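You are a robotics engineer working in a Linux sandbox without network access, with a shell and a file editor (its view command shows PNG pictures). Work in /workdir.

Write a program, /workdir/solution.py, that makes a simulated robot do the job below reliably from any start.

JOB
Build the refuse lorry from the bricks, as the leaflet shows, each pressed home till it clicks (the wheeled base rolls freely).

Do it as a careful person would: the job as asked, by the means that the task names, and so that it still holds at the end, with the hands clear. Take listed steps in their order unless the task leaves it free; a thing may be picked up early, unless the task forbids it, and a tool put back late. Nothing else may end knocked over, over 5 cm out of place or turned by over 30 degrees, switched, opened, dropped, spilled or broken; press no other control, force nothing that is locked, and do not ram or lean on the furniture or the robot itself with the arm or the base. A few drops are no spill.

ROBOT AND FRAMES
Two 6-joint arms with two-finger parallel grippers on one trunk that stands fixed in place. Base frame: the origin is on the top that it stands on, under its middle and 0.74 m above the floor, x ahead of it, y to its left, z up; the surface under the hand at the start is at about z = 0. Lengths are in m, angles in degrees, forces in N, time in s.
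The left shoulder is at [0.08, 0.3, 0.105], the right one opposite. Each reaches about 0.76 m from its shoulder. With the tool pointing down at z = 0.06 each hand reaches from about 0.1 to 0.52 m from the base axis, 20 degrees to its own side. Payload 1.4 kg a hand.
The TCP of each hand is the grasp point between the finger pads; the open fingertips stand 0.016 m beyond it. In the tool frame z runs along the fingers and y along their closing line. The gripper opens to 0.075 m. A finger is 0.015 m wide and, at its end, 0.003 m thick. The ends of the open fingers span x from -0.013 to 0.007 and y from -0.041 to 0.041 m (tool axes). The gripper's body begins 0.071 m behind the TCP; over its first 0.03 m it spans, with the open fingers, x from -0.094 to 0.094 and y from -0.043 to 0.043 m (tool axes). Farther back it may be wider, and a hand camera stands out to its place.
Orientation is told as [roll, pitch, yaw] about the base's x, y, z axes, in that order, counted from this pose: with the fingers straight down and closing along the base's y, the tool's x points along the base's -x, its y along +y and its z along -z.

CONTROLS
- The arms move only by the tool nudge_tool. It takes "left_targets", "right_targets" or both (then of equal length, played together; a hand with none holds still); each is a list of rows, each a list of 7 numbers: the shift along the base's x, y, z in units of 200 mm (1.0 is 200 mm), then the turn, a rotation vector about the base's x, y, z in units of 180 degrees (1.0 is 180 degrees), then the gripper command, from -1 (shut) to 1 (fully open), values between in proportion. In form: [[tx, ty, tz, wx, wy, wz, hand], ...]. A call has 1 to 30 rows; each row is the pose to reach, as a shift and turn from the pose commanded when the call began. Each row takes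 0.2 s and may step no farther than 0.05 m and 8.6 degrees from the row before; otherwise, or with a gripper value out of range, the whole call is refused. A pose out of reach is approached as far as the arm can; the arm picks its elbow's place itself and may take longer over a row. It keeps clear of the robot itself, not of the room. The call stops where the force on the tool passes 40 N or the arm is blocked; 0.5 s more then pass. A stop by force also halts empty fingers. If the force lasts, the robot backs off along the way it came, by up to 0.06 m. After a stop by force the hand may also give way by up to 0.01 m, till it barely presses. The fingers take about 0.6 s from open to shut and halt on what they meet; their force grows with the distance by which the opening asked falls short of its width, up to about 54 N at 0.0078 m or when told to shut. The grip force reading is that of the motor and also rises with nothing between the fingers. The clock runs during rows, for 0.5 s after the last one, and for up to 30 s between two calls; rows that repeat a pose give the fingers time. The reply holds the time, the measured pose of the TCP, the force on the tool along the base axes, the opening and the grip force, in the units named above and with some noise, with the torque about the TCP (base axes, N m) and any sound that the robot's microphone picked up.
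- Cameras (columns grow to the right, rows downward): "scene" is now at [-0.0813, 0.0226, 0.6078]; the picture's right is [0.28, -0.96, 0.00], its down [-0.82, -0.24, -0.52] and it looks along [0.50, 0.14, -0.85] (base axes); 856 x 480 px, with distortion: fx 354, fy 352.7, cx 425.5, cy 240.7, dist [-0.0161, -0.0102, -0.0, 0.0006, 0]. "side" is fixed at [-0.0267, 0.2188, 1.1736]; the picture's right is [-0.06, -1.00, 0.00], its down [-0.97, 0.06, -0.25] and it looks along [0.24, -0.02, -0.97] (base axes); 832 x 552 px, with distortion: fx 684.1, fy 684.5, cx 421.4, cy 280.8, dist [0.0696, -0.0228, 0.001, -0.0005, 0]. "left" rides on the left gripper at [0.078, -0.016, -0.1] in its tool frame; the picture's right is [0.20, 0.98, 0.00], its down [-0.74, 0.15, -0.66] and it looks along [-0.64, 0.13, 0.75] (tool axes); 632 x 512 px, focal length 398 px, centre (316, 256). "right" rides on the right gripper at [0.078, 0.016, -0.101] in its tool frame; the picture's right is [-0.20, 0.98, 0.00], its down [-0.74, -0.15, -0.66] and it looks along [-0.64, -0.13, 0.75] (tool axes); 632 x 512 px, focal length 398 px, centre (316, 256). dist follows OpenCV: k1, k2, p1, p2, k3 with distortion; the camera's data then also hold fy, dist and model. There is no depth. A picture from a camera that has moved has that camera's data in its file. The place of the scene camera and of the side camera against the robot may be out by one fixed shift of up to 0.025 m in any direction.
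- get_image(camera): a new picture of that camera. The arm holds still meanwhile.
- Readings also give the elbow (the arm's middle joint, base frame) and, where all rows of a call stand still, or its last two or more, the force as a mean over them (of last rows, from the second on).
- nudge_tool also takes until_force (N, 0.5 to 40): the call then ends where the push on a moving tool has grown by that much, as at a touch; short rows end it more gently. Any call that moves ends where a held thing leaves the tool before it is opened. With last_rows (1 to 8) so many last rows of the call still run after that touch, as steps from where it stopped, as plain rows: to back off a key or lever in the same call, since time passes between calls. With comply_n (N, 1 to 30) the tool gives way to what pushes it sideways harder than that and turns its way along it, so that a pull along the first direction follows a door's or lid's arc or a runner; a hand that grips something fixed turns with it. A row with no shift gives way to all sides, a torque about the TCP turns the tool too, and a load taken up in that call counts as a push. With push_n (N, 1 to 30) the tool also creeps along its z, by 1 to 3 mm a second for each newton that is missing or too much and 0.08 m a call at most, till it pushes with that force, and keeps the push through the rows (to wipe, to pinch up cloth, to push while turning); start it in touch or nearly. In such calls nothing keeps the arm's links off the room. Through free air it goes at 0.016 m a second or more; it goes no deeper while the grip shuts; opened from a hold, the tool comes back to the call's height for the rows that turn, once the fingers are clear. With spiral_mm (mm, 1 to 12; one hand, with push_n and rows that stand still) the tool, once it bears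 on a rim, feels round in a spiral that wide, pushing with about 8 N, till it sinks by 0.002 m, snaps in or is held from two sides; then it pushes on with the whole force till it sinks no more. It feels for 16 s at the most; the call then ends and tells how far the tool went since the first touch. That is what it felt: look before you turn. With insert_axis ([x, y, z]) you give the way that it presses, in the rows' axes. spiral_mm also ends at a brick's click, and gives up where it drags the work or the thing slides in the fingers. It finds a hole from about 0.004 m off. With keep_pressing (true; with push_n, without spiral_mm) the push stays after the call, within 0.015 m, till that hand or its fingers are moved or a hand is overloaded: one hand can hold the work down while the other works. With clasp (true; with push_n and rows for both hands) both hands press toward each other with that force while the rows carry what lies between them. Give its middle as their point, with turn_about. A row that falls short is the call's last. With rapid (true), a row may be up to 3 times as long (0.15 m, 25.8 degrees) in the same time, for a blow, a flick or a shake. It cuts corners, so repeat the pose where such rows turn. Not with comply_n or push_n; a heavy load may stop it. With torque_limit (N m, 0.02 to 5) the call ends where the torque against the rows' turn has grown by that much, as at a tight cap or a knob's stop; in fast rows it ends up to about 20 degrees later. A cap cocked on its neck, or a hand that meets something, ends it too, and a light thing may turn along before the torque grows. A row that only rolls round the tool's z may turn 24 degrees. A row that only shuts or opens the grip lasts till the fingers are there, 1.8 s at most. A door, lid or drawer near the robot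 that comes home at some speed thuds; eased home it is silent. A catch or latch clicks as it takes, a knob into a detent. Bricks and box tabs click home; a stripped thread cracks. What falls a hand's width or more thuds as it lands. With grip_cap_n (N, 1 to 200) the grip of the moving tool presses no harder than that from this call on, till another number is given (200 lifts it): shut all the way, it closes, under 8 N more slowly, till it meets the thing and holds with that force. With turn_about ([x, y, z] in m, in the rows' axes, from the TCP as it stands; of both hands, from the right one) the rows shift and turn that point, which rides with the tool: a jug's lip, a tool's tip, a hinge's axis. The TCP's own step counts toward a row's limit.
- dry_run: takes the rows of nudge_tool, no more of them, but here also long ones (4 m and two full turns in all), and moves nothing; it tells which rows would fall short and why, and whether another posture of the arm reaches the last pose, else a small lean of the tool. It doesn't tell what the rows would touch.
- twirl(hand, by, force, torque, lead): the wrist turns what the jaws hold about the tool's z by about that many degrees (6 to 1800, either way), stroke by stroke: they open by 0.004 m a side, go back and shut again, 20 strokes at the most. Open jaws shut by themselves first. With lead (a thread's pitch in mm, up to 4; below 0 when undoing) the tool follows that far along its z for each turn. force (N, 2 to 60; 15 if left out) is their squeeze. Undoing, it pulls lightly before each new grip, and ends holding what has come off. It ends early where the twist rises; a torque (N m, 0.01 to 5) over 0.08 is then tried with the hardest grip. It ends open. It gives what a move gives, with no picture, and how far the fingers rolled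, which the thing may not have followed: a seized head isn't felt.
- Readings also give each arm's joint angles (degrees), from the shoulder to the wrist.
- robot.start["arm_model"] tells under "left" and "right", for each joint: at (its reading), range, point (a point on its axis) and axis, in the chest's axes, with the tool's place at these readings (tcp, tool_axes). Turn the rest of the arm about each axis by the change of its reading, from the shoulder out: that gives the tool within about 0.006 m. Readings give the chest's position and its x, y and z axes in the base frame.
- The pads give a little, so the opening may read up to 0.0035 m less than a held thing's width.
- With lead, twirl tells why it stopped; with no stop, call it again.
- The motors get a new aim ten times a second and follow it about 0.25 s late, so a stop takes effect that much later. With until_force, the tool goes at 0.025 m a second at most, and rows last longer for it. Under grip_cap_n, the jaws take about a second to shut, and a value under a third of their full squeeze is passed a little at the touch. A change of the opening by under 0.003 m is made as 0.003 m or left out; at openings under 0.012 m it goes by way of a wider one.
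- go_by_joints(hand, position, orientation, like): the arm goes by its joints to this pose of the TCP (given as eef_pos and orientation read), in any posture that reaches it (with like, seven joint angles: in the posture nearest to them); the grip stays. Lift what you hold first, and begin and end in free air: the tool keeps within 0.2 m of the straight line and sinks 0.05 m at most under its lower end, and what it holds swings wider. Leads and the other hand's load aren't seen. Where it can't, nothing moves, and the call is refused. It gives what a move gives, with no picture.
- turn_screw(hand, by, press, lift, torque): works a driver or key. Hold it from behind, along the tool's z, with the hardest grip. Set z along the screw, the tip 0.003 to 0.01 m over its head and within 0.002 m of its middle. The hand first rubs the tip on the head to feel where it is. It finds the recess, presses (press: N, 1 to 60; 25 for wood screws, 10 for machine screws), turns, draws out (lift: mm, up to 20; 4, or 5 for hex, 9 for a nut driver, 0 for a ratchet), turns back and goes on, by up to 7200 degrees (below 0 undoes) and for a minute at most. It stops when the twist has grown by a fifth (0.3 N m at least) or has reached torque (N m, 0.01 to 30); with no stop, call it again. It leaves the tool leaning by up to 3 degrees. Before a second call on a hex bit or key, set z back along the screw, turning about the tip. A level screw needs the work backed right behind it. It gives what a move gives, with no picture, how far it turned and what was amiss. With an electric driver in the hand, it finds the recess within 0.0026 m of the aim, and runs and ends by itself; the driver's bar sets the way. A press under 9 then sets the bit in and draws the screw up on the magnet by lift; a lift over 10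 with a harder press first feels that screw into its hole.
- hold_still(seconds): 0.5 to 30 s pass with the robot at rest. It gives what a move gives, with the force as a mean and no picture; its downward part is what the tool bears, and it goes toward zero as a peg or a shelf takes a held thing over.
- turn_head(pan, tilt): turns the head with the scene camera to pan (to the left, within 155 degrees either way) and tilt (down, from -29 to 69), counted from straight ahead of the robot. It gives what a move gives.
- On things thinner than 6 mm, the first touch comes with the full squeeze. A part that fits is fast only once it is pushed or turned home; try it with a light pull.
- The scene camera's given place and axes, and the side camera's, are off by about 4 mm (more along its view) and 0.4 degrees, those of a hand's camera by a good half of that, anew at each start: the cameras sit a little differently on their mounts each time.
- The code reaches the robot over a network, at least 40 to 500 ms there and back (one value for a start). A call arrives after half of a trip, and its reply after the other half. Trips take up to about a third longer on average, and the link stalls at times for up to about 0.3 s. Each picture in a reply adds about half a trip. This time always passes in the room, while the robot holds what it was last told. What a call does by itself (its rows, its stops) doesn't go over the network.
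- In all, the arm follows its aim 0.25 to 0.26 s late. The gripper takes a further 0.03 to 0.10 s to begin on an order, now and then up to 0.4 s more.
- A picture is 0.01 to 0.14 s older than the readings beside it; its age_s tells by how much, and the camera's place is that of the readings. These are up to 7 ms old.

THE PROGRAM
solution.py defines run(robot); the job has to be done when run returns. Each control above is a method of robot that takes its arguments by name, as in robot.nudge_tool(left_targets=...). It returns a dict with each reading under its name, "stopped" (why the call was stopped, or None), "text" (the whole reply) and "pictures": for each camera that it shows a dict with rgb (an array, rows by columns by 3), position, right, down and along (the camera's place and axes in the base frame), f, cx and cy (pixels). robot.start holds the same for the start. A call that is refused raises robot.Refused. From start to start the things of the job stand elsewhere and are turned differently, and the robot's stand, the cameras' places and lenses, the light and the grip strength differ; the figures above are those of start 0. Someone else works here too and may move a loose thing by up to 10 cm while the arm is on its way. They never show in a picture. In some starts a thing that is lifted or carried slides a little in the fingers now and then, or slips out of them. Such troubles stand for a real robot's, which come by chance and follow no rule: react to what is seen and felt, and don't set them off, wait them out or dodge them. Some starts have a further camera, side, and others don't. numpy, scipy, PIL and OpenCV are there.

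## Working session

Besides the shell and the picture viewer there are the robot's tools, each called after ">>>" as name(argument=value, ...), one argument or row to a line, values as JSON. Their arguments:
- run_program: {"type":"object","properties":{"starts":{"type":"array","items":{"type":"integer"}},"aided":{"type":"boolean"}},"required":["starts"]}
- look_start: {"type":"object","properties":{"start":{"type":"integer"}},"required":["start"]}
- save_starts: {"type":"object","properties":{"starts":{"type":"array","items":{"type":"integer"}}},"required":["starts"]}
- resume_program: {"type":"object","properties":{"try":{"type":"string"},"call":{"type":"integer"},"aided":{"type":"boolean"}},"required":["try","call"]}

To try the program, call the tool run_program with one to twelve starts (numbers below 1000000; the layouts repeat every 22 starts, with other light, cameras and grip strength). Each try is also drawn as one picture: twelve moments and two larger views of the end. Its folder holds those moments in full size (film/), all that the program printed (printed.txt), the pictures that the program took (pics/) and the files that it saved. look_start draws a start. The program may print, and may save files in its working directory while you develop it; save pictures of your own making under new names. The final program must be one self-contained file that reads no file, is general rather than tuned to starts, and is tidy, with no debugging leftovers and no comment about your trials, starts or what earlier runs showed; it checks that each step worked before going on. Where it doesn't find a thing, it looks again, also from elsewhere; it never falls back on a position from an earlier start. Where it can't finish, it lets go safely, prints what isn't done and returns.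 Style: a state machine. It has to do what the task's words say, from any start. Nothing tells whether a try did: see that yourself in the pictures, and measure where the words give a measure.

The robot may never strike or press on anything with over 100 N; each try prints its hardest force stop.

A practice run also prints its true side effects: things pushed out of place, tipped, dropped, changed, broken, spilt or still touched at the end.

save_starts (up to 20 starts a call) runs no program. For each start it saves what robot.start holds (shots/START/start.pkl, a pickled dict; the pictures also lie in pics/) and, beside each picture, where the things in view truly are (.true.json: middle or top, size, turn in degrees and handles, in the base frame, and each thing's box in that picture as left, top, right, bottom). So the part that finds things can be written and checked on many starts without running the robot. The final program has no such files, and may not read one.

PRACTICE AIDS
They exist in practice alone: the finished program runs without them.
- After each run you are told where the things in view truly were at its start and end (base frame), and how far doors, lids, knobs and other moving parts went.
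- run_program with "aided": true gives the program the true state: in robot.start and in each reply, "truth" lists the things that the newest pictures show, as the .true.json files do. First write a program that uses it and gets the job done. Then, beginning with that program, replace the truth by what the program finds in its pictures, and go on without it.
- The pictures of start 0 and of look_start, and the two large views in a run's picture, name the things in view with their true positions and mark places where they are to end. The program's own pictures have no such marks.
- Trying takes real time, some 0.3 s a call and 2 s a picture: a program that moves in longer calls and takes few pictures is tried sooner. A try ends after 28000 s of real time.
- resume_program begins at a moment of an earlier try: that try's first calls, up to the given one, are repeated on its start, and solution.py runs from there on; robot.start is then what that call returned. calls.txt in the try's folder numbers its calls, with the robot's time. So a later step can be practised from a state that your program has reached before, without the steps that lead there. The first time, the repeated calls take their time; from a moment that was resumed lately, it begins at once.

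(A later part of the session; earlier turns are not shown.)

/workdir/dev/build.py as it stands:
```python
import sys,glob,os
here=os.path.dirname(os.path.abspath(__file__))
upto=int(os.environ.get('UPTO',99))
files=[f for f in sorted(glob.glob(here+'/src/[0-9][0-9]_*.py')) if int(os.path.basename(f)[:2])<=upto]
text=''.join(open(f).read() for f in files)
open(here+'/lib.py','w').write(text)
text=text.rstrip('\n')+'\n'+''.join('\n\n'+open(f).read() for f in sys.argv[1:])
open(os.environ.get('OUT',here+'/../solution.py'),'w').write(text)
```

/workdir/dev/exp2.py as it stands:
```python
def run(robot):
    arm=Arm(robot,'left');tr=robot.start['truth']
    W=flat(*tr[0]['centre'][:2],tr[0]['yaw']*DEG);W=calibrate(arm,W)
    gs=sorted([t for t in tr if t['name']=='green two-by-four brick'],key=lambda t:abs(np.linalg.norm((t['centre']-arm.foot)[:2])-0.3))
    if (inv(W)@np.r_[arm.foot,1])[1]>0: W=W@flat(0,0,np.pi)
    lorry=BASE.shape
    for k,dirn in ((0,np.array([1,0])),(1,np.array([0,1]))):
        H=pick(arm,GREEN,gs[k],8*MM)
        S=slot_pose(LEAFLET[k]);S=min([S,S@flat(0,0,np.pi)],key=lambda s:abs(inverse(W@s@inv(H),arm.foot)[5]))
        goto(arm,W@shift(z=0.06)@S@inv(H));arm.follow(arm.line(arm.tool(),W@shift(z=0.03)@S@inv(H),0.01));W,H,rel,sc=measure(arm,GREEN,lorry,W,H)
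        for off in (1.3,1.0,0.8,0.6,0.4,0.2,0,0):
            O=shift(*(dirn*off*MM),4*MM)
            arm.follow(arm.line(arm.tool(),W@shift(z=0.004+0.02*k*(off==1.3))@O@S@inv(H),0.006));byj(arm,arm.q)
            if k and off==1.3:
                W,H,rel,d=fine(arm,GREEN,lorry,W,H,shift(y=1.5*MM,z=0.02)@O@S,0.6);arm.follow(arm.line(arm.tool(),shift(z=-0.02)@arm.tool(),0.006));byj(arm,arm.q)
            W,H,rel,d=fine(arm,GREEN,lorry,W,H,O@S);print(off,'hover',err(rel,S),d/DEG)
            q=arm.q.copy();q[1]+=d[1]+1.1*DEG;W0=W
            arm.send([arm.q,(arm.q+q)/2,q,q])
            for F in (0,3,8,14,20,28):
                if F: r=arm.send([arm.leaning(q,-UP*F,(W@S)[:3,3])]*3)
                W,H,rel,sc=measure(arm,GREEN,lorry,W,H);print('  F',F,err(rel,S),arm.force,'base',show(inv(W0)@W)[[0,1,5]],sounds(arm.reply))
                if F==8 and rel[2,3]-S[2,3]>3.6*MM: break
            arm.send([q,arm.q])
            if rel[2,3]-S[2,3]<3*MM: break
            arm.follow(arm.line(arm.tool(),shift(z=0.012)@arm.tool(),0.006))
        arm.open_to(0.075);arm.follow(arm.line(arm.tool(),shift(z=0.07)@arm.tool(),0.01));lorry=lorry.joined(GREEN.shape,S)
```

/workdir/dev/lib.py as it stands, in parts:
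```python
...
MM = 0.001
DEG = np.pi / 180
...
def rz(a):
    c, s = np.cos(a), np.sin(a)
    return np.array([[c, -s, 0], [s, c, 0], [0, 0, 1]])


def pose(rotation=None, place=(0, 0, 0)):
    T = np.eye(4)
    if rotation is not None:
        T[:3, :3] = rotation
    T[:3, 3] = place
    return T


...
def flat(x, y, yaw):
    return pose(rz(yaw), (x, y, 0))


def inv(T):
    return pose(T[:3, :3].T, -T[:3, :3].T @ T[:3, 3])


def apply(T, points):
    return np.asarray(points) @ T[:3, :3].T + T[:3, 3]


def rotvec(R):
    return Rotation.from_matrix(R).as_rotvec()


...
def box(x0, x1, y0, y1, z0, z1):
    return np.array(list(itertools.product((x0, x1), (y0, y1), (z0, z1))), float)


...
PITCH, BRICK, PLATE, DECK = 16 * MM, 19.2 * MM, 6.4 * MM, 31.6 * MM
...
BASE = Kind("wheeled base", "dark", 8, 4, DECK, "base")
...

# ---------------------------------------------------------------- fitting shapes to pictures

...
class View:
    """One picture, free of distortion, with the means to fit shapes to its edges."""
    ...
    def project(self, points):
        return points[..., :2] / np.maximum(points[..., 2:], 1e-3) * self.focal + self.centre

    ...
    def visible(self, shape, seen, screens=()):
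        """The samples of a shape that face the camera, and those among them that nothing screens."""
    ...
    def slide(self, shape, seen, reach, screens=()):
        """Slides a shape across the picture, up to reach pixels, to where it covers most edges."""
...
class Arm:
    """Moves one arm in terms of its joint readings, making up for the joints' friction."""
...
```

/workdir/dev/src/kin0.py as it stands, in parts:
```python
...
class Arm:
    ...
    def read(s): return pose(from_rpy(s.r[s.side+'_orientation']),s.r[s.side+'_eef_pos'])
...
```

```bash
cd /workdir && cat runs/013_start9/printed.txt | cut -c1-260
```

```text
cal [-0.09 -0.42  1.06  2.61  0.46 -0.74 -0.39 -0.05 -0.27 -0.2 ] [-3.04  0.23 -1.04] [np.float64(0.88), np.float64(0.85), np.float64(0.84), np.float64(0.86), np.float64(0.86), np.float64(0.89), np.float64(0.83)]
brick [-14.45  -8.22   0.79   0.69   1.44  -0.48] 0.84
at [ 2.19  1.7   0.29 -0.08  0.35 -0.05]
gap 0.0627 56.0
in hand [-0.53  0.3   2.1   0.4   1.78  0.22] 0.77
  fine [0.91 1.46 0.12] [-0.25 -0.04  0.14] [-0.03 -0.02  0.15]
1.3 hover [ 1.12  0.67  6.34  0.37  0.53 -0.2 ] [ 0.    0.6   0.   -0.01 -0.01  0.2 ]
  F 0 [ 1.15  0.17  4.48 -0.11  0.51 -0.21] [-1.8  1.8  2.2] base [-0.09 -0.05  0.  ] []
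  F 3 [ 1.15  0.17  4.47 -0.12  0.47 -0.2 ] [-0.8  0.7  4.6] base [-0.06  0.41  0.02] []
  F 8 [ 1.14  0.16  4.34 -0.17  0.09 -0.2 ] [-1.8  0.1  9.8] base [0.93 0.18 0.  ] []
  fine [-1.64  0.28 -0.03] [-1.3   0.03 -0.  ] [-0.87  0.07 -0.01] [-0.25  0.01 -0.02] [-0.05  0.02 -0.03]
1.0 hover [1.04 0.48 5.76 0.31 0.13 0.04] [ 0.    0.45  0.   -0.01  0.01 -0.04]
  F 0 [ 1.06  0.1   4.31 -0.    0.1   0.05] [-2.  -0.2  2.9] base [ 0.02 -0.38 -0.  ] []
  F 3 [ 1.05  0.11  4.29 -0.08  0.09  0.04] [-1.5  0.2  5.7] base [ 0.1  -0.01  0.02] []
  F 8 [ 1.03  0.09  4.31 -0.14  0.04  0.04] [-1.8  1.1 10.1] base [ 0.09  0.17 -0.01] []
  fine [-0.3  -0.57 -0.14] [-0.28 -0.57 -0.15] [-0.26 -0.13 -0.1 ] [-0.19 -0.15 -0.13]
0.8 hover [ 0.76  0.72  7.17 -0.07 -0.17  0.17] [ 0.    0.81  0.   -0.04 -0.05 -0.17]
  F 0 [ 0.82  0.01  4.52 -0.74 -0.1   0.19] [-2.4  0.5  1.4] base [-0.06 -0.62 -0.01] []
  F 3 [ 0.82  0.    4.56 -0.9  -0.21  0.12] [-2.4  0.7  5.1] base [-0.03  0.02 -0.05] []
  F 8 [ 0.76  0.02  4.37 -1.02  0.18  0.14] [-1.   0.4  8.3] base [-1.1   0.5  -0.01] []
  fine [-1.08 -0.82 -0.19] [-0.83 -0.33 -0.24] [-0.77 -0.04 -0.21] [ 0.24  0.06 -0.22]
0.6 hover [ 0.87  0.67  5.35 -0.   -0.25  0.28] [ 0.    0.36  0.    0.05  0.02 -0.28]
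  F 0 [ 0.86  0.47  4.44 -0.23 -0.14  0.33] [-1.5  0.4  1.4] base [-0.2  -0.14 -0.  ] []
  F 3 [ 0.8   0.44  4.37 -0.31 -0.03  0.24] [-1.6  1.2  5.7] base [-0.5   0.56  0.11] []
  F 8 [ 0.84  0.4   4.41 -0.38 -0.03  0.24] [-1.6  0.7 10.3] base [-0.51  0.71  0.08] []
  fine [-0.78  0.24 -0.15] [-0.25  0.2  -0.18]
0.4 hover [ 0.78  0.14  5.35 -0.12  0.07  0.23] [ 0.    0.34  0.   -0.06  0.06 -0.23]
  F 0 [ 0.82 -0.18  4.37 -0.39  0.07  0.2 ] [-1.8  0.9  1.7] base [-0.17  0.12  0.01] []
  F 3 [ 0.81 -0.17  4.28 -0.37  0.16  0.17] [-1.8  0.3  3.7] base [-0.49  0.59  0.01] []
  F 8 [ 0.79 -0.13  4.23 -0.41  0.27  0.22] [-1.6  0.2 10.5] base [-0.85  0.81 -0.04] []
  fine [ 0.24 -0.3   0.01] [ 0.27 -0.33  0.02] [ 0.23 -0.32  0.02] [ 0.24 -0.27  0.07] [ 0.21 -0.26  0.06] [ 0.23 -0.24  0.09]
0.2 hover [-0.14  0.03  3.24 -0.53  0.16 -0.11] [ 0.   -0.18  0.    0.05 -0.08  0.12]
  F 0 [-0.14  0.04  3.23 -0.52  0.25 -0.07] [ 0.1 -0.3 -0.5] base [-0.07 -0.29  0.03] []
  F 3 [-0.15  0.05  3.21 -0.52  0.22 -0.08] [-0.4  1.3  0.5] base [-0.07 -0.09  0.07] []
  F 8 [-0.17  0.02  3.31 -1.01 -0.05 -0.09] [-1.   0.1  5.9] base [-0.63  0.31  0.1 ] []
  F 14 [-0.17  0.04  3.32 -1.   -0.12 -0.12] [-2.2  0.3 11.4] base [-0.71  0.31  0.11] []
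  F 20 [-0.15  0.02  3.21 -1.09 -0.16 -0.13] [-2.2  0.6 17. ] base [-0.62  0.55  0.09] []
  F 28 [-0.12  0.04  2.82 -1.19 -0.2  -0.16] [ 0.   0.6 22.9] base [-0.85  0.6   0.12] []
brick [  0.51 -12.91  -1.35   0.2    1.27  -0.36] 0.85
at [ 2.45 -0.89  0.44  0.1   0.37  0.03]
gap 0.0627 56.2
in hand [-0.36 -1.24 -0.03 -0.15  1.02  0.15] 0.76
  fine [-2.43 -0.44 -0.31] [-0.42 -0.5  -0.31]
  fine [ 1.63 -0.38 -0.33] [ 0.21 -0.4  -0.16] [ 0.17  0.26 -0.07] [ 0.2  -0.19 -0.1 ]
1.3 hover [-0.11  1.84  5.55  1.74  0.1   0.14] [ 0.    0.35  0.    0.05 -0.06 -0.13]
  F 0 [-0.13  1.55  4.08  1.48  0.13  0.22] [-1.8  0.6 -0.3] base [-0.16 -0.13  0.02] []
  F 3 [-0.1   1.46  3.61  1.38  0.09  0.21] [-0.1 -0.3  5.3] base [-0.12  0.22  0.05] []
  F 8 [-0.05  1.38  3.62  1.27  0.01  0.12] [-0.7  0.8  7.8] base [0.16 0.47 0.08] []
  fine [ 0.37 -0.15 -0.12] [ 0.2  -0.19 -0.14]
1.0 hover [-0.08  1.72  6.39 -0.19  0.07  0.19] [ 0.    0.54  0.    0.05 -0.06 -0.18]
  F 0 [ 0.02  1.29  3.93 -0.64 -0.03  0.06] [-1.1 -0.3  1.5] base [ 0.06 -0.2   0.09] []
  F 3 [-0.07  1.35  3.85 -0.6   0.14  0.21] [-2.   0.5  3.3] base [0.01 0.53 0.06] []
  F 8 [-0.    1.28  3.88 -0.68  0.03  0.07] [-2.4  1.1  8.1] base [-0.08  0.45  0.08] []
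  fine [ 1.04 -0.2  -0.16] [ 0.2  -0.18 -0.12]
0.8 hover [-0.08  1.13  4.55 -0.58  0.11  0.15] [ 0.    0.13  0.    0.04 -0.06 -0.15]
  F 0 [ 0.03 -0.18  3.81 -1.22 -0.01  0.1 ] [-2.7  0.1  0.3] base [ 0.03 -0.84 -0.01] []
  F 3 [ 0.01 -0.34  3.72 -1.48  0.03  0.24] [-1.3 -0.9  3.3] base [-0.05  0.02 -0.03] []
  F 8 [ 0.03 -0.15  3.37 -1.31 -0.07  0.19] [-1.5  0.   6.6] base [-0.08  0.56 -0.06] []
  F 14 [-0.06 -0.03  2.85 -1.32  0.13  0.26] [-1.5  0.6 12.6] base [-0.04  0.64 -0.08] []
  F 20 [-0.05 -0.08  2.39 -1.48  0.2   0.26] [ 0.2  0.5 18.2] base [-0.09  0.92  0.01] []
  F 28 [ 0.02 -0.04  0.66 -1.76  0.01  0.2 ] [-3.2  0.5 23.8] base [-0.05  1.24 -0.03] []
```

```bash
cd /workdir
python3 - <<'E'
s=open('/workdir/dev/exp2.py').read()
s=s.replace("(1.3,1.0,0.8,0.6,0.4,0.2,0,0)","(1.3,0.5,0.3,0,0)").replace("(0,3,8,14,20,28)","(0,8,20,26,30,34,38,42,42)").replace("(dirn*off*MM)","(dirn*(off if off<1 else 0.6)*MM)")
open('/workdir/dev/exp2.py','w').write(s)
E
python3 dev/build.py dev/exph.py dev/exp2.py
```

```text
(no output)
```

>>> run_program(
  starts=[9],
  aided=true,
)

```text
start 9: the program ran to its end; ended at 138 s after 149 calls; force stops 0; side effects: none; picture: runs/014_start9/film.png
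truly, at the start (base frame, m): dark grey wheeled base middle [0.329, 0.262, 0.018], turned 81.0 degrees; green two-by-four brick middle [0.318, 0.416, 0.012], turned -102.0 degrees; green two-by-four brick middle [0.42, -0.027, 0.012], turned -99.0 degrees; black two-by-four building plate middle [0.47, -0.139, 0.005], turned -14.0 degrees; black two-by-four building plate middle [0.12, -0.053, 0.005], turned 154.0 degrees; orange two-by-four brick middle [0.42, 0.158, 0.012], turned -5.0 degrees; white two-by-four building plate middle [0.218, 0.646, 0.005], turned -152.0 degrees; white two-by-four building plate middle [0.445, 0.546, 0.005], turned -179.0 degrees; green two-by-four brick middle [0.369, 0.681, 0.012], turned 104.0 degrees; green two-by-four brick middle [0.24, 0.519, 0.012], turned -40.0 degrees; green two-by-four sloped brick middle [0.265, -0.027, 0.012], turned -60.0 degrees; green two-by-four brick middle [0.413, 0.091, 0.012], turned 43.0 degrees; orange one-by-four brick middle [0.425, 0.469, 0.012], turned -150.0 degrees; orange one-by-four brick middle [0.232, 0.286, 0.012], turned 129.0 degrees; white one-by-four window frame middle [0.213, 0.362, 0.021], turned -43.0 degrees; grey two-by-four building tile middle [0.45, 0.345, 0.003], turned -138.0 degrees
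truly, at the end (base frame, m): dark grey wheeled base middle [0.331, 0.268, 0.018], turned 81.0 degrees; green two-by-four brick middle [0.347, 0.265, 0.044], turned -99.0 degrees; green two-by-four brick middle [0.42, -0.027, 0.012], turned -99.0 degrees; black two-by-four building plate middle [0.47, -0.139, 0.005], turned -14.0 degrees; black two-by-four building plate middle [0.12, -0.053, 0.005], turned 154.0 degrees; orange two-by-four brick middle [0.42, 0.158, 0.012], turned -5.0 degrees; white two-by-four building plate middle [0.218, 0.646, 0.005], turned -152.0 degrees; white two-by-four building plate middle [0.445, 0.546, 0.005], turned -179.0 degrees; green two-by-four brick middle [0.369, 0.681, 0.012], turned 104.0 degrees; green two-by-four brick middle [0.315, 0.27, 0.044], turned -99.0 degrees; green two-by-four sloped brick middle [0.265, -0.027, 0.012], turned -60.0 degrees; green two-by-four brick middle [0.413, 0.091, 0.012], turned 43.0 degrees; orange one-by-four brick middle [0.425, 0.469, 0.012], turned -150.0 degrees; orange one-by-four brick middle [0.232, 0.286, 0.012], turned 129.0 degrees; white one-by-four window frame middle [0.213, 0.362, 0.021], turned -43.0 degrees; grey two-by-four building tile middle [0.45, 0.345, 0.003], turned -138.0 degrees
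0.3 30.2] base [ 0.92 -1.01  0.13] []
  F 42 [-0.13  0.14  0.38 -0.86 -0.03  0.1 ] [-1.7  0.7 36. ] base [ 0.75 -2.24  0.1 ] []
  F 42 [-0.15  0.16  0.33 -0.82  0.03  0.12] [-3.6  0.7 33.9] base [ 0.74 -2.14  0.1 ] []
brick [  0.36 -13.27  -1.55   0.17   1.32  -0.25] 0.87
at [ 2.64 -0.57 -0.08  0.16  0.3   0.11]
gap 0.0627 55.8
in hand [-0.25 -1.15 -0.25 -0.    1.1   0.23] 0.77
  fine [-0.3   0.13 -0.12]
  fine [ 1.35  0.29 -0.04] [ 0.22 -0.01 -0.1 ]
1.3 hover [ 0.07  2.12  9.48 -0.73  0.05  0.13] [ 0.    1.23  0.    0.05 -0.   -0.12]
  F 0 [ 0.06  1.06  4.42 -1.81  0.12  0.19] [-1.8  0.5  1.6] base [ 0.03 -0.42  0.  ] []
  F 8 [ 0.    1.08  4.39 -1.8   0.31  0.27] [-2.8 -0.2  8.7] base [-0.24  0.47  0.02] []
  fine [-0.51 -1.45 -0.11] [-0.48 -1.38 -0.09] [-0.46 -1.35 -0.06] [-0.48 -1.39 -0.1 ] [-0.48 -1.45 -0.14] [-0.58 -1.29 -0.04] [-0.46 -1.21 -0.09] [-0.5  -1.22 -0.11]
0.5 hover [-1.16  0.08  4.65 -0.84 -0.63  0.13] [ 0.    0.13  0.   -0.11 -0.39 -0.14]
  F 0 [-1.03  0.13  4.69 -0.9  -0.75  0.14] [-1.   0.6  1.4] base [ 0.37  0.08 -0.  ] []
  F 8 [-1.04  0.17  4.45 -0.84 -0.11  0.13] [-2.4 -0.9  9.2] base [-1.63  0.51 -0.01] []
  fine [-0.4   0.72  0.03] [-0.42 -0.09  0.02] [-0.31 -0.15 -0.02] [-0.29 -0.1  -0.  ] [-0.22 -0.15 -0.05]
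0.3 hover [-0.11  0.66  6.46 -0.62  0.17  0.07] [ 0.    0.54  0.   -0.05 -0.05 -0.06]
  F 0 [-0.04 -0.38  3.95 -1.37 -0.04  0.16] [-1.2  0.   1.6] base [-0.04 -0.03 -0.22] []
  F 8 [-0.11 -0.34  3.61 -1.39  0.15  0.27] [ 0.2 -0.2  7.8] base [-0.02  0.62 -0.23] []
  fine [ 0.21 -0.35 -0.13] [ 0.27 -0.17 -0.14] [ 0.3  -0.17 -0.13] [ 0.21 -0.16 -0.13]
0 hover [-0.05  0.62  5.59 -0.4   0.02  0.18] [ 0.    0.37  0.    0.05 -0.05 -0.17]
  F 0 [-0.11 -0.29  3.69 -0.81  0.12  0.32] [-1.7  0.9  0.7] base [-0.04 -0.02 -0.09] []
  F 8 [-0.11 -0.25  3.52 -0.83  0.08  0.26] [-2.7  0.6  7.3] base [ 0.11  0.55 -0.05] []
  F 20 [-0.16 -0.3   3.11 -1.14  0.16  0.32] [-1.5 -0.1 18.4] base [ 0.04  0.86 -0.08] []
  F 26 [-0.08 -0.32  2.85 -1.17  0.07  0.22] [-0.5  0.5 23.9] base [-0.04  0.96 -0.05] []
  F 30 [-0.17 -0.19  0.5  -1.32  0.42  0.32] [-0.5 -0.6 25.9] base [-0.54  0.99 -0.03] []
  F 34 [-0.1  -0.21  0.53 -1.29  0.23  0.18] [-1.   0.1 28.1] base [-0.42 -0.72 -0.02] []
  F 38 [-0.1  -0.26  0.57 -1.36  0.28  0.24] [-0.9 -0.3 32. ] base [-0.4  -1.84 -0.06] []
  F 42 [-0.14 -0.17  0.49 -1.25  0.35  0.26] [-3.8  0.8 34.1] base [-0.37 -1.7   0.01] []
  F 42 [-0.12 -0.23  0.5  -1.34  0.3   0.23] [-2.4  0.6 33.7] base [-0.37 -1.69  0.01] []
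```

```bash
cd /workdir && cat runs/014_start9/printed.txt | cut -c1-200 | grep -v "^left\|^right" | head -45
```

```text
cal [-0.04 -0.43  1.17  2.46  0.4  -0.65 -0.49 -0.09 -0.22 -0.21] [-3.15  0.62 -1.51] [np.float64(0.88), np.float64(0.86), np.float64(0.85), np.float64(0.86), np.float64(0.86), np.float64(0.88), np.fl
brick [-14.18  -7.22   0.64   0.82   1.44  -0.29] 0.85
at [ 2.12  2.02  0.48 -0.13  0.41 -0.09]
gap 0.0627 56.0
in hand [-0.35 -0.89  2.63  0.61  1.58  0.31] 0.77
  fine [0.92 1.5  0.21] [ 0.67 -0.15  0.24] [ 0.29 -0.07  0.27] [-0.21 -0.09 -0.1 ]
1.3 hover [0.6  0.41 6.12 0.02 0.19 0.13] [ 0.    0.54  0.   -0.05 -0.03 -0.13]
  F 0 [ 0.55 -0.06  4.33 -0.42  0.25  0.13] [-1.3  0.5  2.7] base [-0.27 -0.25  0.1 ] []
  F 8 [-0.19  0.03  3.33 -0.59  0.39  0.09] [-2.1  0.4  8.7] base [0.24 0.1  0.12] []
  F 20 [-0.19  0.02  3.12 -0.8   0.35  0.02] [-0.3 -0.5 19.7] base [0.01 0.36 0.2 ] []
  F 26 [-0.19  0.04  2.92 -0.83  0.35  0.01] [-0.1 -0.4 24.1] base [0.12 0.42 0.15] []
  F 30 [-0.17  0.19  0.37 -0.79 -0.01  0.07] [-1.5  0.1 25.2] base [0.85 0.49 0.14] []
  F 34 [-0.13  0.17  0.37 -0.78 -0.08  0.07] [-1.8  0.  28.1] base [ 1.05 -0.23  0.13] []
  F 38 [-0.13  0.2   0.33 -0.75 -0.05  0.09] [-2.7 -0.3 30.2] base [ 0.92 -1.01  0.13] []
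  F 42 [-0.13  0.14  0.38 -0.86 -0.03  0.1 ] [-1.7  0.7 36. ] base [ 0.75 -2.24  0.1 ] []
  F 42 [-0.15  0.16  0.33 -0.82  0.03  0.12] [-3.6  0.7 33.9] base [ 0.74 -2.14  0.1 ] []
brick [  0.36 -13.27  -1.55   0.17   1.32  -0.25] 0.87
at [ 2.64 -0.57 -0.08  0.16  0.3   0.11]
gap 0.0627 55.8
in hand [-0.25 -1.15 -0.25 -0.    1.1   0.23] 0.77
  fine [-0.3   0.13 -0.12]
  fine [ 1.35  0.29 -0.04] [ 0.22 -0.01 -0.1 ]
1.3 hover [ 0.07  2.12  9.48 -0.73  0.05  0.13] [ 0.    1.23  0.    0.05 -0.   -0.12]
  F 0 [ 0.06  1.06  4.42 -1.81  0.12  0.19] [-1.8  0.5  1.6] base [ 0.03 -0.42  0.  ] []
  F 8 [ 0.    1.08  4.39 -1.8   0.31  0.27] [-2.8 -0.2  8.7] base [-0.24  0.47  0.02] []
  fine [-0.51 -1.45 -0.11] [-0.48 -1.38 -0.09] [-0.46 -1.35 -0.06] [-0.48 -1.39 -0.1 ] [-0.48 -1.45 -0.14] [-0.58 -1.29 -0.04] [-0.46 -1.21 -0.09] [-0.5  -1.22 -0.11]
0.5 hover [-1.16  0.08  4.65 -0.84 -0.63  0.13] [ 0.    0.13  0.   -0.11 -0.39 -0.14]
  F 0 [-1.03  0.13  4.69 -0.9  -0.75  0.14] [-1.   0.6  1.4] base [ 0.37  0.08 -0.  ] []
  F 8 [-1.04  0.17  4.45 -0.84 -0.11  0.13] [-2.4 -0.9  9.2] base [-1.63  0.51 -0.01] []
  fine [-0.4   0.72  0.03] [-0.42 -0.09  0.02] [-0.31 -0.15 -0.02] [-0.29 -0.1  -0.  ] [-0.22 -0.15 -0.05]
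0.3 hover [-0.11  0.66  6.46 -0.62  0.17  0.07] [ 0.    0.54  0.   -0.05 -0.05 -0.06]
  F 0 [-0.04 -0.38  3.95 -1.37 -0.04  0.16] [-1.2  0.   1.6] base [-0.04 -0.03 -0.22] []
  F 8 [-0.11 -0.34  3.61 -1.39  0.15  0.27] [ 0.2 -0.2  7.8] base [-0.02  0.62 -0.23] []
  fine [ 0.21 -0.35 -0.13] [ 0.27 -0.17 -0.14] [ 0.3  -0.17 -0.13] [ 0.21 -0.16 -0.13]
0 hover [-0.05  0.62  5.59 -0.4   0.02  0.18] [ 0.    0.37  0.    0.05 -0.05 -0.17]
  F 0 [-0.11 -0.29  3.69 -0.81  0.12  0.32] [-1.7  0.9  0.7] base [-0.04 -0.02 -0.09] []
  F 8 [-0.11 -0.25  3.52 -0.83  0.08  0.26] [-2.7  0.6  7.3] base [ 0.11  0.55 -0.05] []
  F 20 [-0.16 -0.3   3.11 -1.14  0.16  0.32] [-1.5 -0.1 18.4] base [ 0.04  0.86 -0.08] []
  F 26 [-0.08 -0.32  2.85 -1.17  0.07  0.22] [-0.5  0.5 23.9] base [-0.04  0.96 -0.05] []
  F 30 [-0.17 -0.19  0.5  -1.32  0.42  0.32] [-0.5 -0.6 25.9] base [-0.54  0.99 -0.03] []
  F 34 [-0.1  -0.21  0.53 -1.29  0.23  0.18] [-1.   0.1 28.1] base [-0.42 -0.72 -0.02] []
  F 38 [-0.1  -0.26  0.57 -1.36  0.28  0.24] [-0.9 -0.3 32. ] base [-0.4  -1.84 -0.06] []
  F 42 [-0.14 -0.17  0.49 -1.25  0.35  0.26] [-3.8  0.8 34.1] base [-0.37 -1.7   0.01] []
  F 42 [-0.12 -0.23  0.5  -1.34  0.3   0.23] [-2.4  0.6 33.7] base [-0.37 -1.69  0.01] []
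```

```bash
cd /workdir
cat > /tmp/mos.py <<'E'
import sys,pickle,json,numpy as np,cv2
sys.path.insert(0,'dev');from lib import *
def top(v,x0=-0.15,x1=0.85,y0=-0.6,y1=1.0,res=0.004):
    X,Y=np.meshgrid(np.arange(x1,x0,-res),np.arange(y1,y0,-res),indexing='ij')
    P=apply(inv(v.camera),np.stack([X,Y,0*X],-1));uv=v.project(P).astype(np.float32)
    return cv2.remap(v.rgb,uv[...,0],uv[...,1],cv2.INTER_LINEAR)
ims=[]
for s in map(int,sys.argv[1:]):
    st=pickle.load(open(f'shots/{s}/start.pkl','rb'));im=top(View(st['pictures']['scene']))
    cv2.putText(im,str(s),(5,20),0,0.7,(255,0,0),2);ims.append(im)
rows=[np.hstack(ims[i:i+4]) for i in range(0,len(ims),4)]
cv2.imwrite('dev/m0.png',np.vstack(rows)[:,:,::-1])
E
python3 /tmp/mos.py 0 1 2 3 4 5 6 7 8 10 11 12 13 14 15 16 17 18 19 21
```

```text
(no output)
```

View /workdir/dev/m0.png

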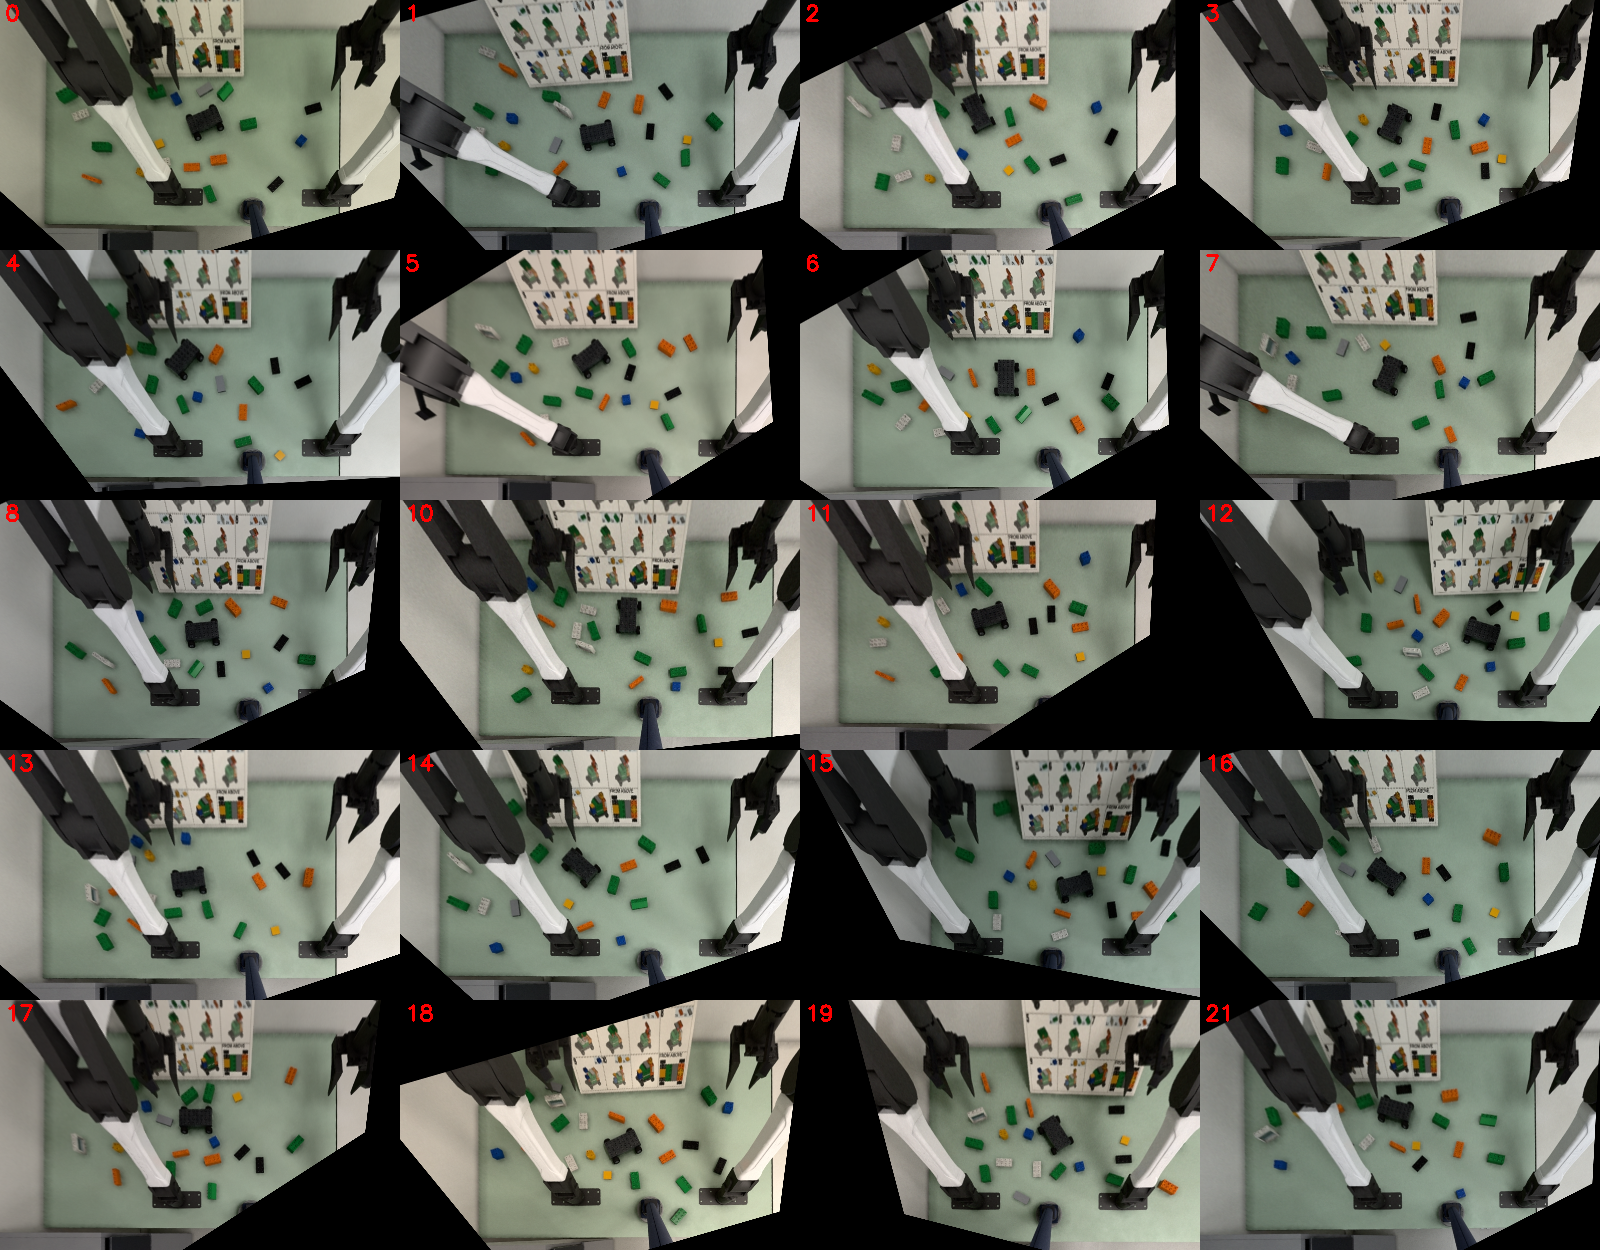

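```bash
cd /workdir && cat > dev/draw.py <<'E'
import sys,os;sys.path.insert(0,os.path.dirname(__file__))
from lib import *
import lib,json,glob,pickle
np.set_printoptions(precision=2,suppress=True,linewidth=200)
def load(path):
    j=json.load(open(path.replace('.png','.json')))
    for k in ('position','right','down','along'): j[k]=np.array(j[k])
    j['rgb']=cv2.imread(path)[:,:,::-1].copy();return j
def overlay(v,items,scale=3,box=None,gamma=1.0):
    im=cv2.resize((255*(v.rgb/255.)**gamma).astype(np.uint8),None,fx=scale,fy=scale,interpolation=cv2.INTER_CUBIC);allp=[]
    for shape,seen in items:
        idx,_=v.visible(shape,seen);p=(v.project(apply(seen,shape.points[idx]))+0.5)*scale-0.5;allp.append(p)
        for a in p: cv2.circle(im,(int(round(a[0]*16)),int(round(a[1]*16))),10,(255,0,255),-1,cv2.LINE_AA,4)
    if box is not None and len(np.vstack(allp)):
        c=((np.vstack(allp).min(0)+np.vstack(allp).max(0))/2).astype(int);im=np.pad(im,((box[1],)*2,(box[0],)*2,(0,0)))
        im=im[c[1]+box[1]//2:c[1]+box[1]//2+box[1],c[0]+box[0]//2:c[0]+box[0]//2+box[0]]
    return im
def sheet(ims,n,path):
    ims=list(ims);h=max(i.shape[0] for i in ims);w=max(i.shape[1] for i in ims);ims=[np.pad(i,((0,h-i.shape[0]),(0,w-i.shape[1]),(0,0))) for i in ims]
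    while len(ims)%n: ims.append(ims[0]*0)
    cv2.imwrite(path,np.vstack([np.hstack(ims[i:i+n]) for i in range(0,len(ims),n)])[:,:,::-1])
def show(T): return np.r_[T[:3,3]/MM,rotvec(T[:3,:3])/DEG].round(2)
E
cat > /tmp/b.py <<'E'
import sys;sys.path.insert(0,'dev');from draw import *
fs=sorted(glob.glob('runs/014_start9/pics/0*_left.png'))[1:8];ims=[]
W=flat(0.329,0.262,81*DEG)
for f in [fs[i] for i in (0,2,4,5)]:
    v=View(load(f));seen=inv(v.camera)@W
    c=[v.slide(BASE.shape,seen@pose(rz(a*DEG),[0,0,z*MM]),70) for a in (-4,0,4) for z in (-10,-5,0,5,10)];c.sort(key=lambda x:-x[0])
    fit=max((v.fit(BASE.shape,s) for _,s in c[:4]),key=lambda f:f.score);print(f,fit.score)
    ims.append(overlay(v,[(BASE.shape,fit.seen)],2.4,(800,640),0.5))
sheet(ims,2,'dev/m0.png')
E
python3 /tmp/b.py
```

```text
runs/014_start9/pics/002_left.png 0.8694294924222462
runs/014_start9/pics/007_left.png 0.8477088602794162
runs/014_start9/pics/012_left.png 0.8427964649263544
runs/014_start9/pics/015_left.png 0.8780751433043206
```

View /workdir/dev/m0.png

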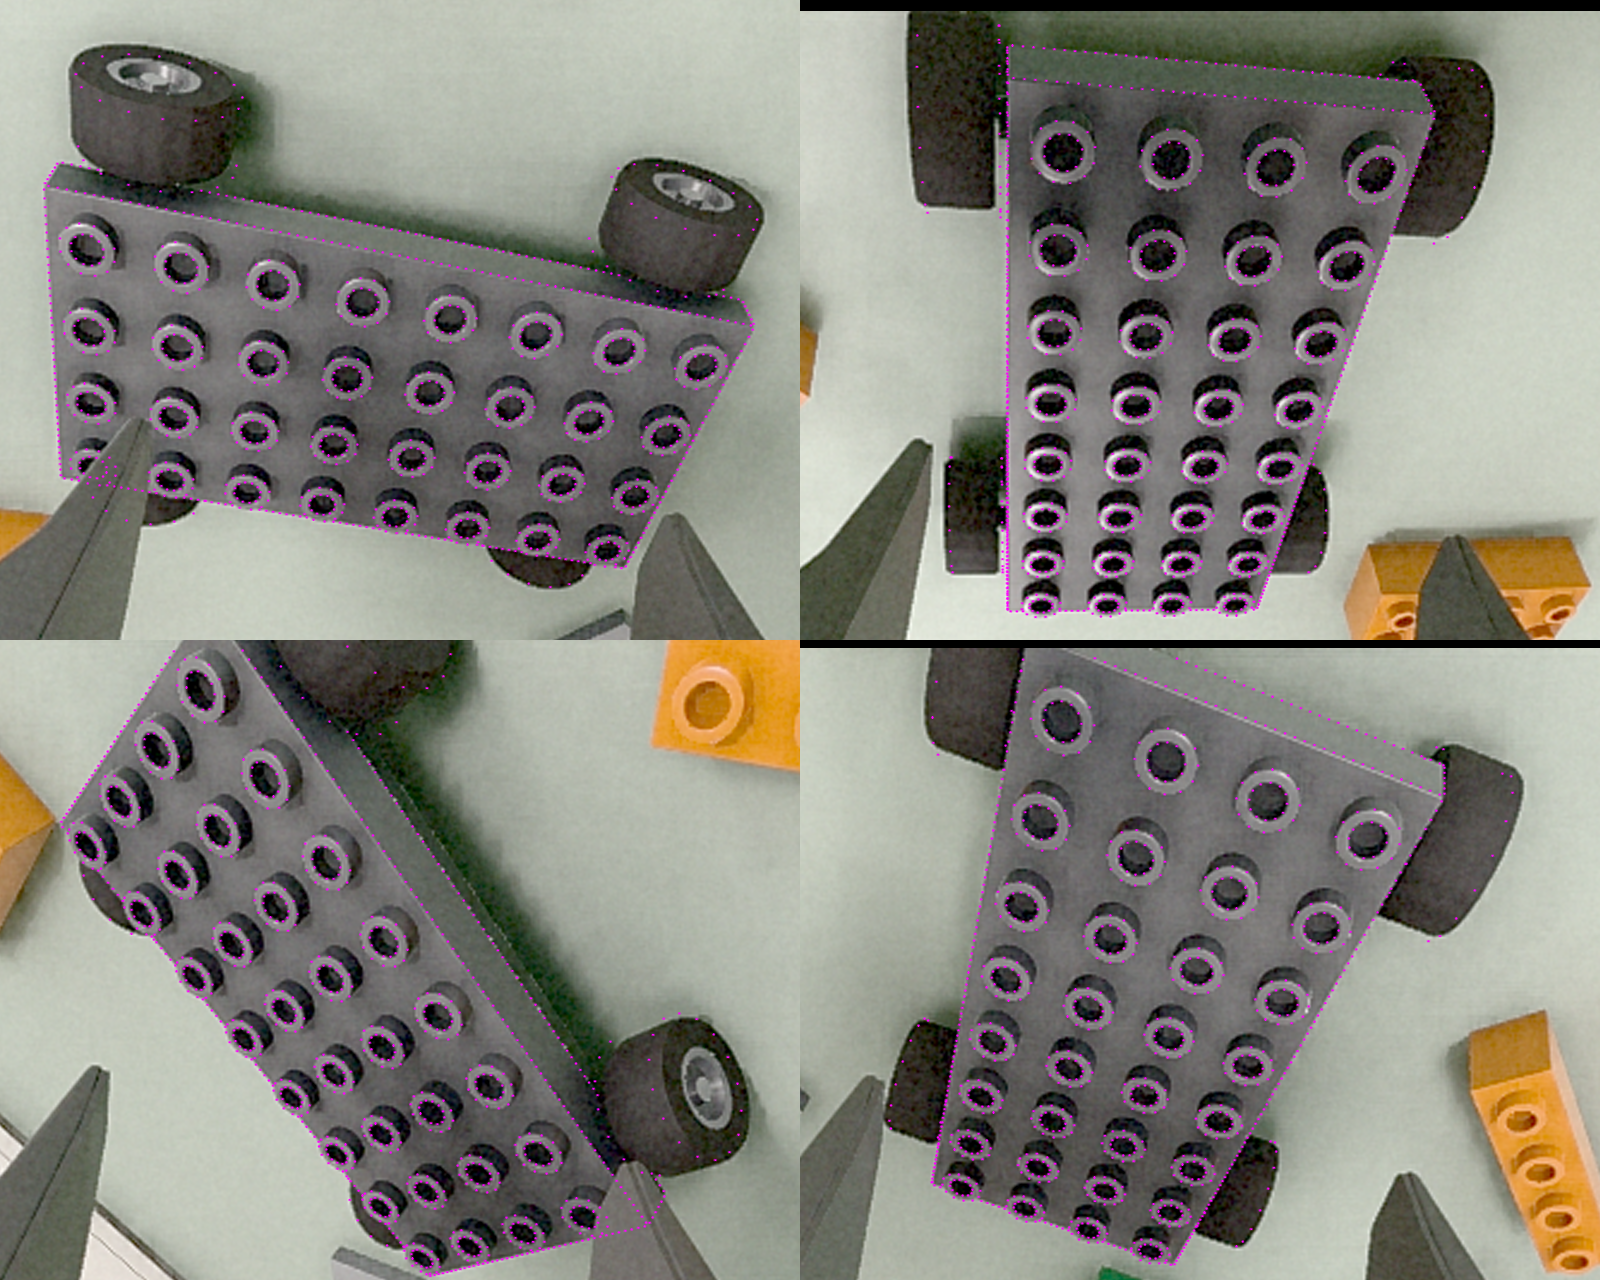

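```bash
cd /workdir && sed -n 22,52p runs/014_start9/calls.txt | tr '\n' ';' ; cat > dev/exp2.py <<'E'
def run(robot):
    arm=Arm(robot,'left')
    for k in range(3):
        r=robot.nudge_tool(left_targets=[[0.002,0,-0.015,0,0,0,-1]]*3)
        print([l for l in r['text'].split('\n') if not l.startswith('right')][:30],[k for k in r if not k.startswith(('left_','right_'))])
E
python3 dev/build.py dev/exph.py dev/exp2.py
```

```text
22 33.2 s nudge_tool;23 34.4 s nudge_tool;24 34.5 s get_image;25 36.0 s nudge_tool;26 36.8 s go_by_joints;27 36.9 s get_image;28 38.3 s nudge_tool;29 38.4 s get_image;30 39.7 s nudge_tool;31 39.8 s get_image;32 41.1 s nudge_tool;33 41.2 s get_image;34 42.7 s nudge_tool;35 42.8 s get_image;36 44.1 s nudge_tool;37 44.2 s get_image;38 45.6 s nudge_tool;39 45.7 s get_image;40 47.0 s nudge_tool;41 47.1 s get_image;42 48.4 s nudge_tool;43 48.5 s get_image;44 49.8 s nudge_tool;45 49.9 s get_image;46 51.3 s nudge_tool;47 51.4 s get_image;48 52.7 s nudge_tool;49 52.8 s get_image;50 54.1 s nudge_tool;51 54.2 s get_image;52 55.5 s nudge_tool;
```

>>> resume_program(
  try="014_start9",
  call=43,
)

```text
start 9: the program ran to its end; ended at 52 s after 3 calls; force stops 0; side effects: lorry is still touched; picture: runs/015_start9/film.png
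truly, at the start (base frame, m): dark grey wheeled base middle [0.329, 0.262, 0.018], turned 81.0 degrees; green two-by-four brick middle [0.318, 0.416, 0.012], turned -102.0 degrees; green two-by-four brick middle [0.42, -0.027, 0.012], turned -99.0 degrees; black two-by-four building plate middle [0.47, -0.139, 0.005], turned -14.0 degrees; black two-by-four building plate middle [0.12, -0.053, 0.005], turned 154.0 degrees; orange two-by-four brick middle [0.42, 0.158, 0.012], turned -5.0 degrees; white two-by-four building plate middle [0.218, 0.646, 0.005], turned -152.0 degrees; white two-by-four building plate middle [0.445, 0.546, 0.005], turned -179.0 degrees; green two-by-four brick middle [0.369, 0.681, 0.012], turned 104.0 degrees; green two-by-four brick middle [0.24, 0.519, 0.012], turned -40.0 degrees; green two-by-four sloped brick middle [0.265, -0.027, 0.012], turned -60.0 degrees; green two-by-four brick middle [0.413, 0.091, 0.012], turned 43.0 degrees; orange one-by-four brick middle [0.425, 0.469, 0.012], turned -150.0 degrees; orange one-by-four brick middle [0.232, 0.286, 0.012], turned 129.0 degrees; white one-by-four window frame middle [0.213, 0.362, 0.021], turned -43.0 degrees; grey two-by-four building tile middle [0.45, 0.345, 0.003], turned -138.0 degrees
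truly, at the end (base frame, m): dark grey wheeled base middle [0.329, 0.261, 0.018], turned 81.0 degrees; green two-by-four brick middle [0.318, 0.416, 0.012], turned -102.0 degrees; green two-by-four brick middle [0.42, -0.027, 0.012], turned -99.0 degrees; black two-by-four building plate middle [0.47, -0.139, 0.005], turned -14.0 degrees; black two-by-four building plate middle [0.12, -0.053, 0.005], turned 154.0 degrees; orange two-by-four brick middle [0.42, 0.158, 0.012], turned -5.0 degrees; white two-by-four building plate middle [0.218, 0.646, 0.005], turned -152.0 degrees; white two-by-four building plate middle [0.445, 0.546, 0.005], turned -179.0 degrees; green two-by-four brick middle [0.369, 0.681, 0.012], turned 104.0 degrees; green two-by-four brick middle [0.313, 0.263, 0.044], turned -98.0 degrees; green two-by-four sloped brick middle [0.265, -0.027, 0.012], turned -60.0 degrees; green two-by-four brick middle [0.413, 0.091, 0.012], turned 43.0 degrees; orange one-by-four brick middle [0.425, 0.469, 0.012], turned -150.0 degrees; orange one-by-four brick middle [0.232, 0.286, 0.012], turned 129.0 degrees; white one-by-four window frame middle [0.213, 0.362, 0.021], turned -43.0 degrees; grey two-by-four building tile middle [0.45, 0.345, 0.003], turned -138.0 degrees
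['t: 49.8', 'left_eef_pos: [0.3164, 0.2607, 0.0499]', 'left_orientation: [-1.6, -1.3, -7.8]', 'left_contact_force: [-0.8, 0.2, 28.1]', 'left_mean force: [-0.23, 0.32, 27.21]', 'left_moment: [-0.07, 0.04, -0.02]', 'left_finger_gap: 0.0627', 'left_finger_force: 55.8', 'left_joint angles: [7.7, 8.1, 0.0, 113.0, 57.6, 88.4, -0.1]', 'left_elbow: [0.1169, 0.2919, 0.3659]', "left joints allow a turn about the tool's z of: [120.0, -120.0]", 'chest position: [-0.0001, -0.0001, 0.105]', 'chest axes: [[1.0, 0.0, 0.0003], [0.0, 1.0, 0.0002], [-0.0003, -0.0002, 1.0]]', 'head pan, tilt: [29.5, 62.9]'] ['stopped', 'text', 't', "left joints allow a turn about the tool's z of", 'chest position', 'chest axes', 'head pan, tilt', 'pictures']
['t: 51.0', 'left_eef_pos: [0.3161, 0.2606, 0.0478]', 'left_orientation: [-1.6, -0.9, -7.8]', 'left_contact_force: [-2.0, 0.4, 27.9]', 'left_mean force: [-1.54, 0.04, 28.21]', 'left_moment: [-0.01, -0.04, 0.02]', 'left_finger_gap: 0.0627', 'left_finger_force: 56.3', 'left_joint angles: [7.7, 8.6, 0.0, 113.0, 57.5, 88.4, -0.1]', 'left_elbow: [0.1189, 0.2921, 0.3659]', "left joints allow a turn about the tool's z of: [120.0, -120.0]", 'chest position: [-0.0001, -0.0001, 0.105]', 'chest axes: [[1.0, 0.0, 0.0003], [0.0, 1.0, 0.0002], [-0.0003, -0.0002, 1.0]]', 'head pan, tilt: [29.5, 62.9]'] ['stopped', 'text', 't', "left joints allow a turn about the tool's z of", 'chest position', 'chest axes', 'head pan, tilt', 'pictures']
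['t: 52.2', 'left_eef_pos: [0.3151, 0.2608, 0.0466]', 'left_orientation: [-1.6, -0.6, -7.8]', 'left_contact_force: [-1.1, 0.4, 30.3]', 'left_mean force: [-1.78, -0.2, 29.74]', 'left_moment: [0.01, -0.11, -0.03]', 'left_finger_gap: 0.0627', 'left_finger_force: 55.1', 'left_joint angles: [7.7, 8.7, 0.0, 113.2, 57.4, 88.4, -0.1]', 'left_elbow: [0.12, 0.2921, 0.366]', "left joints allow a turn about the tool's z of: [120.0, -120.0]", 'chest position: [-0.0001, -0.0001, 0.105]', 'chest axes: [[1.0, 0.0, 0.0003], [0.0, 1.0, 0.0003], [-0.0003, -0.0003, 1.0]]', 'head pan, tilt: [29.5, 62.9]'] ['stopped', 'text', 't', "left joints allow a turn about the tool's z of", 'chest position', 'chest axes', 'head pan, tilt', 'pictures']
```

```bash
cd /workdir && cat > dev/exp2.py <<'E'
def run(robot):
    for k in range(4):
        for r in (robot.nudge_tool(left_targets=[[0.002,0,-0.015,0,0,0,-1]]*3),robot.get_image(camera='left')):
            print(r.get('left_eef_pos'),r.get('left_contact_force'),[l for l in r['text'].split('\n') if not l.startswith(('right_','left_e','left_o','left_c','left_f','left_m','left_j','chest','head pan','left joints'))],[k for k in r if not k.startswith(('left_','right_','chest','head','left j'))])
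E
python3 dev/build.py dev/exph.py dev/exp2.py
```

```text
(no output)
```

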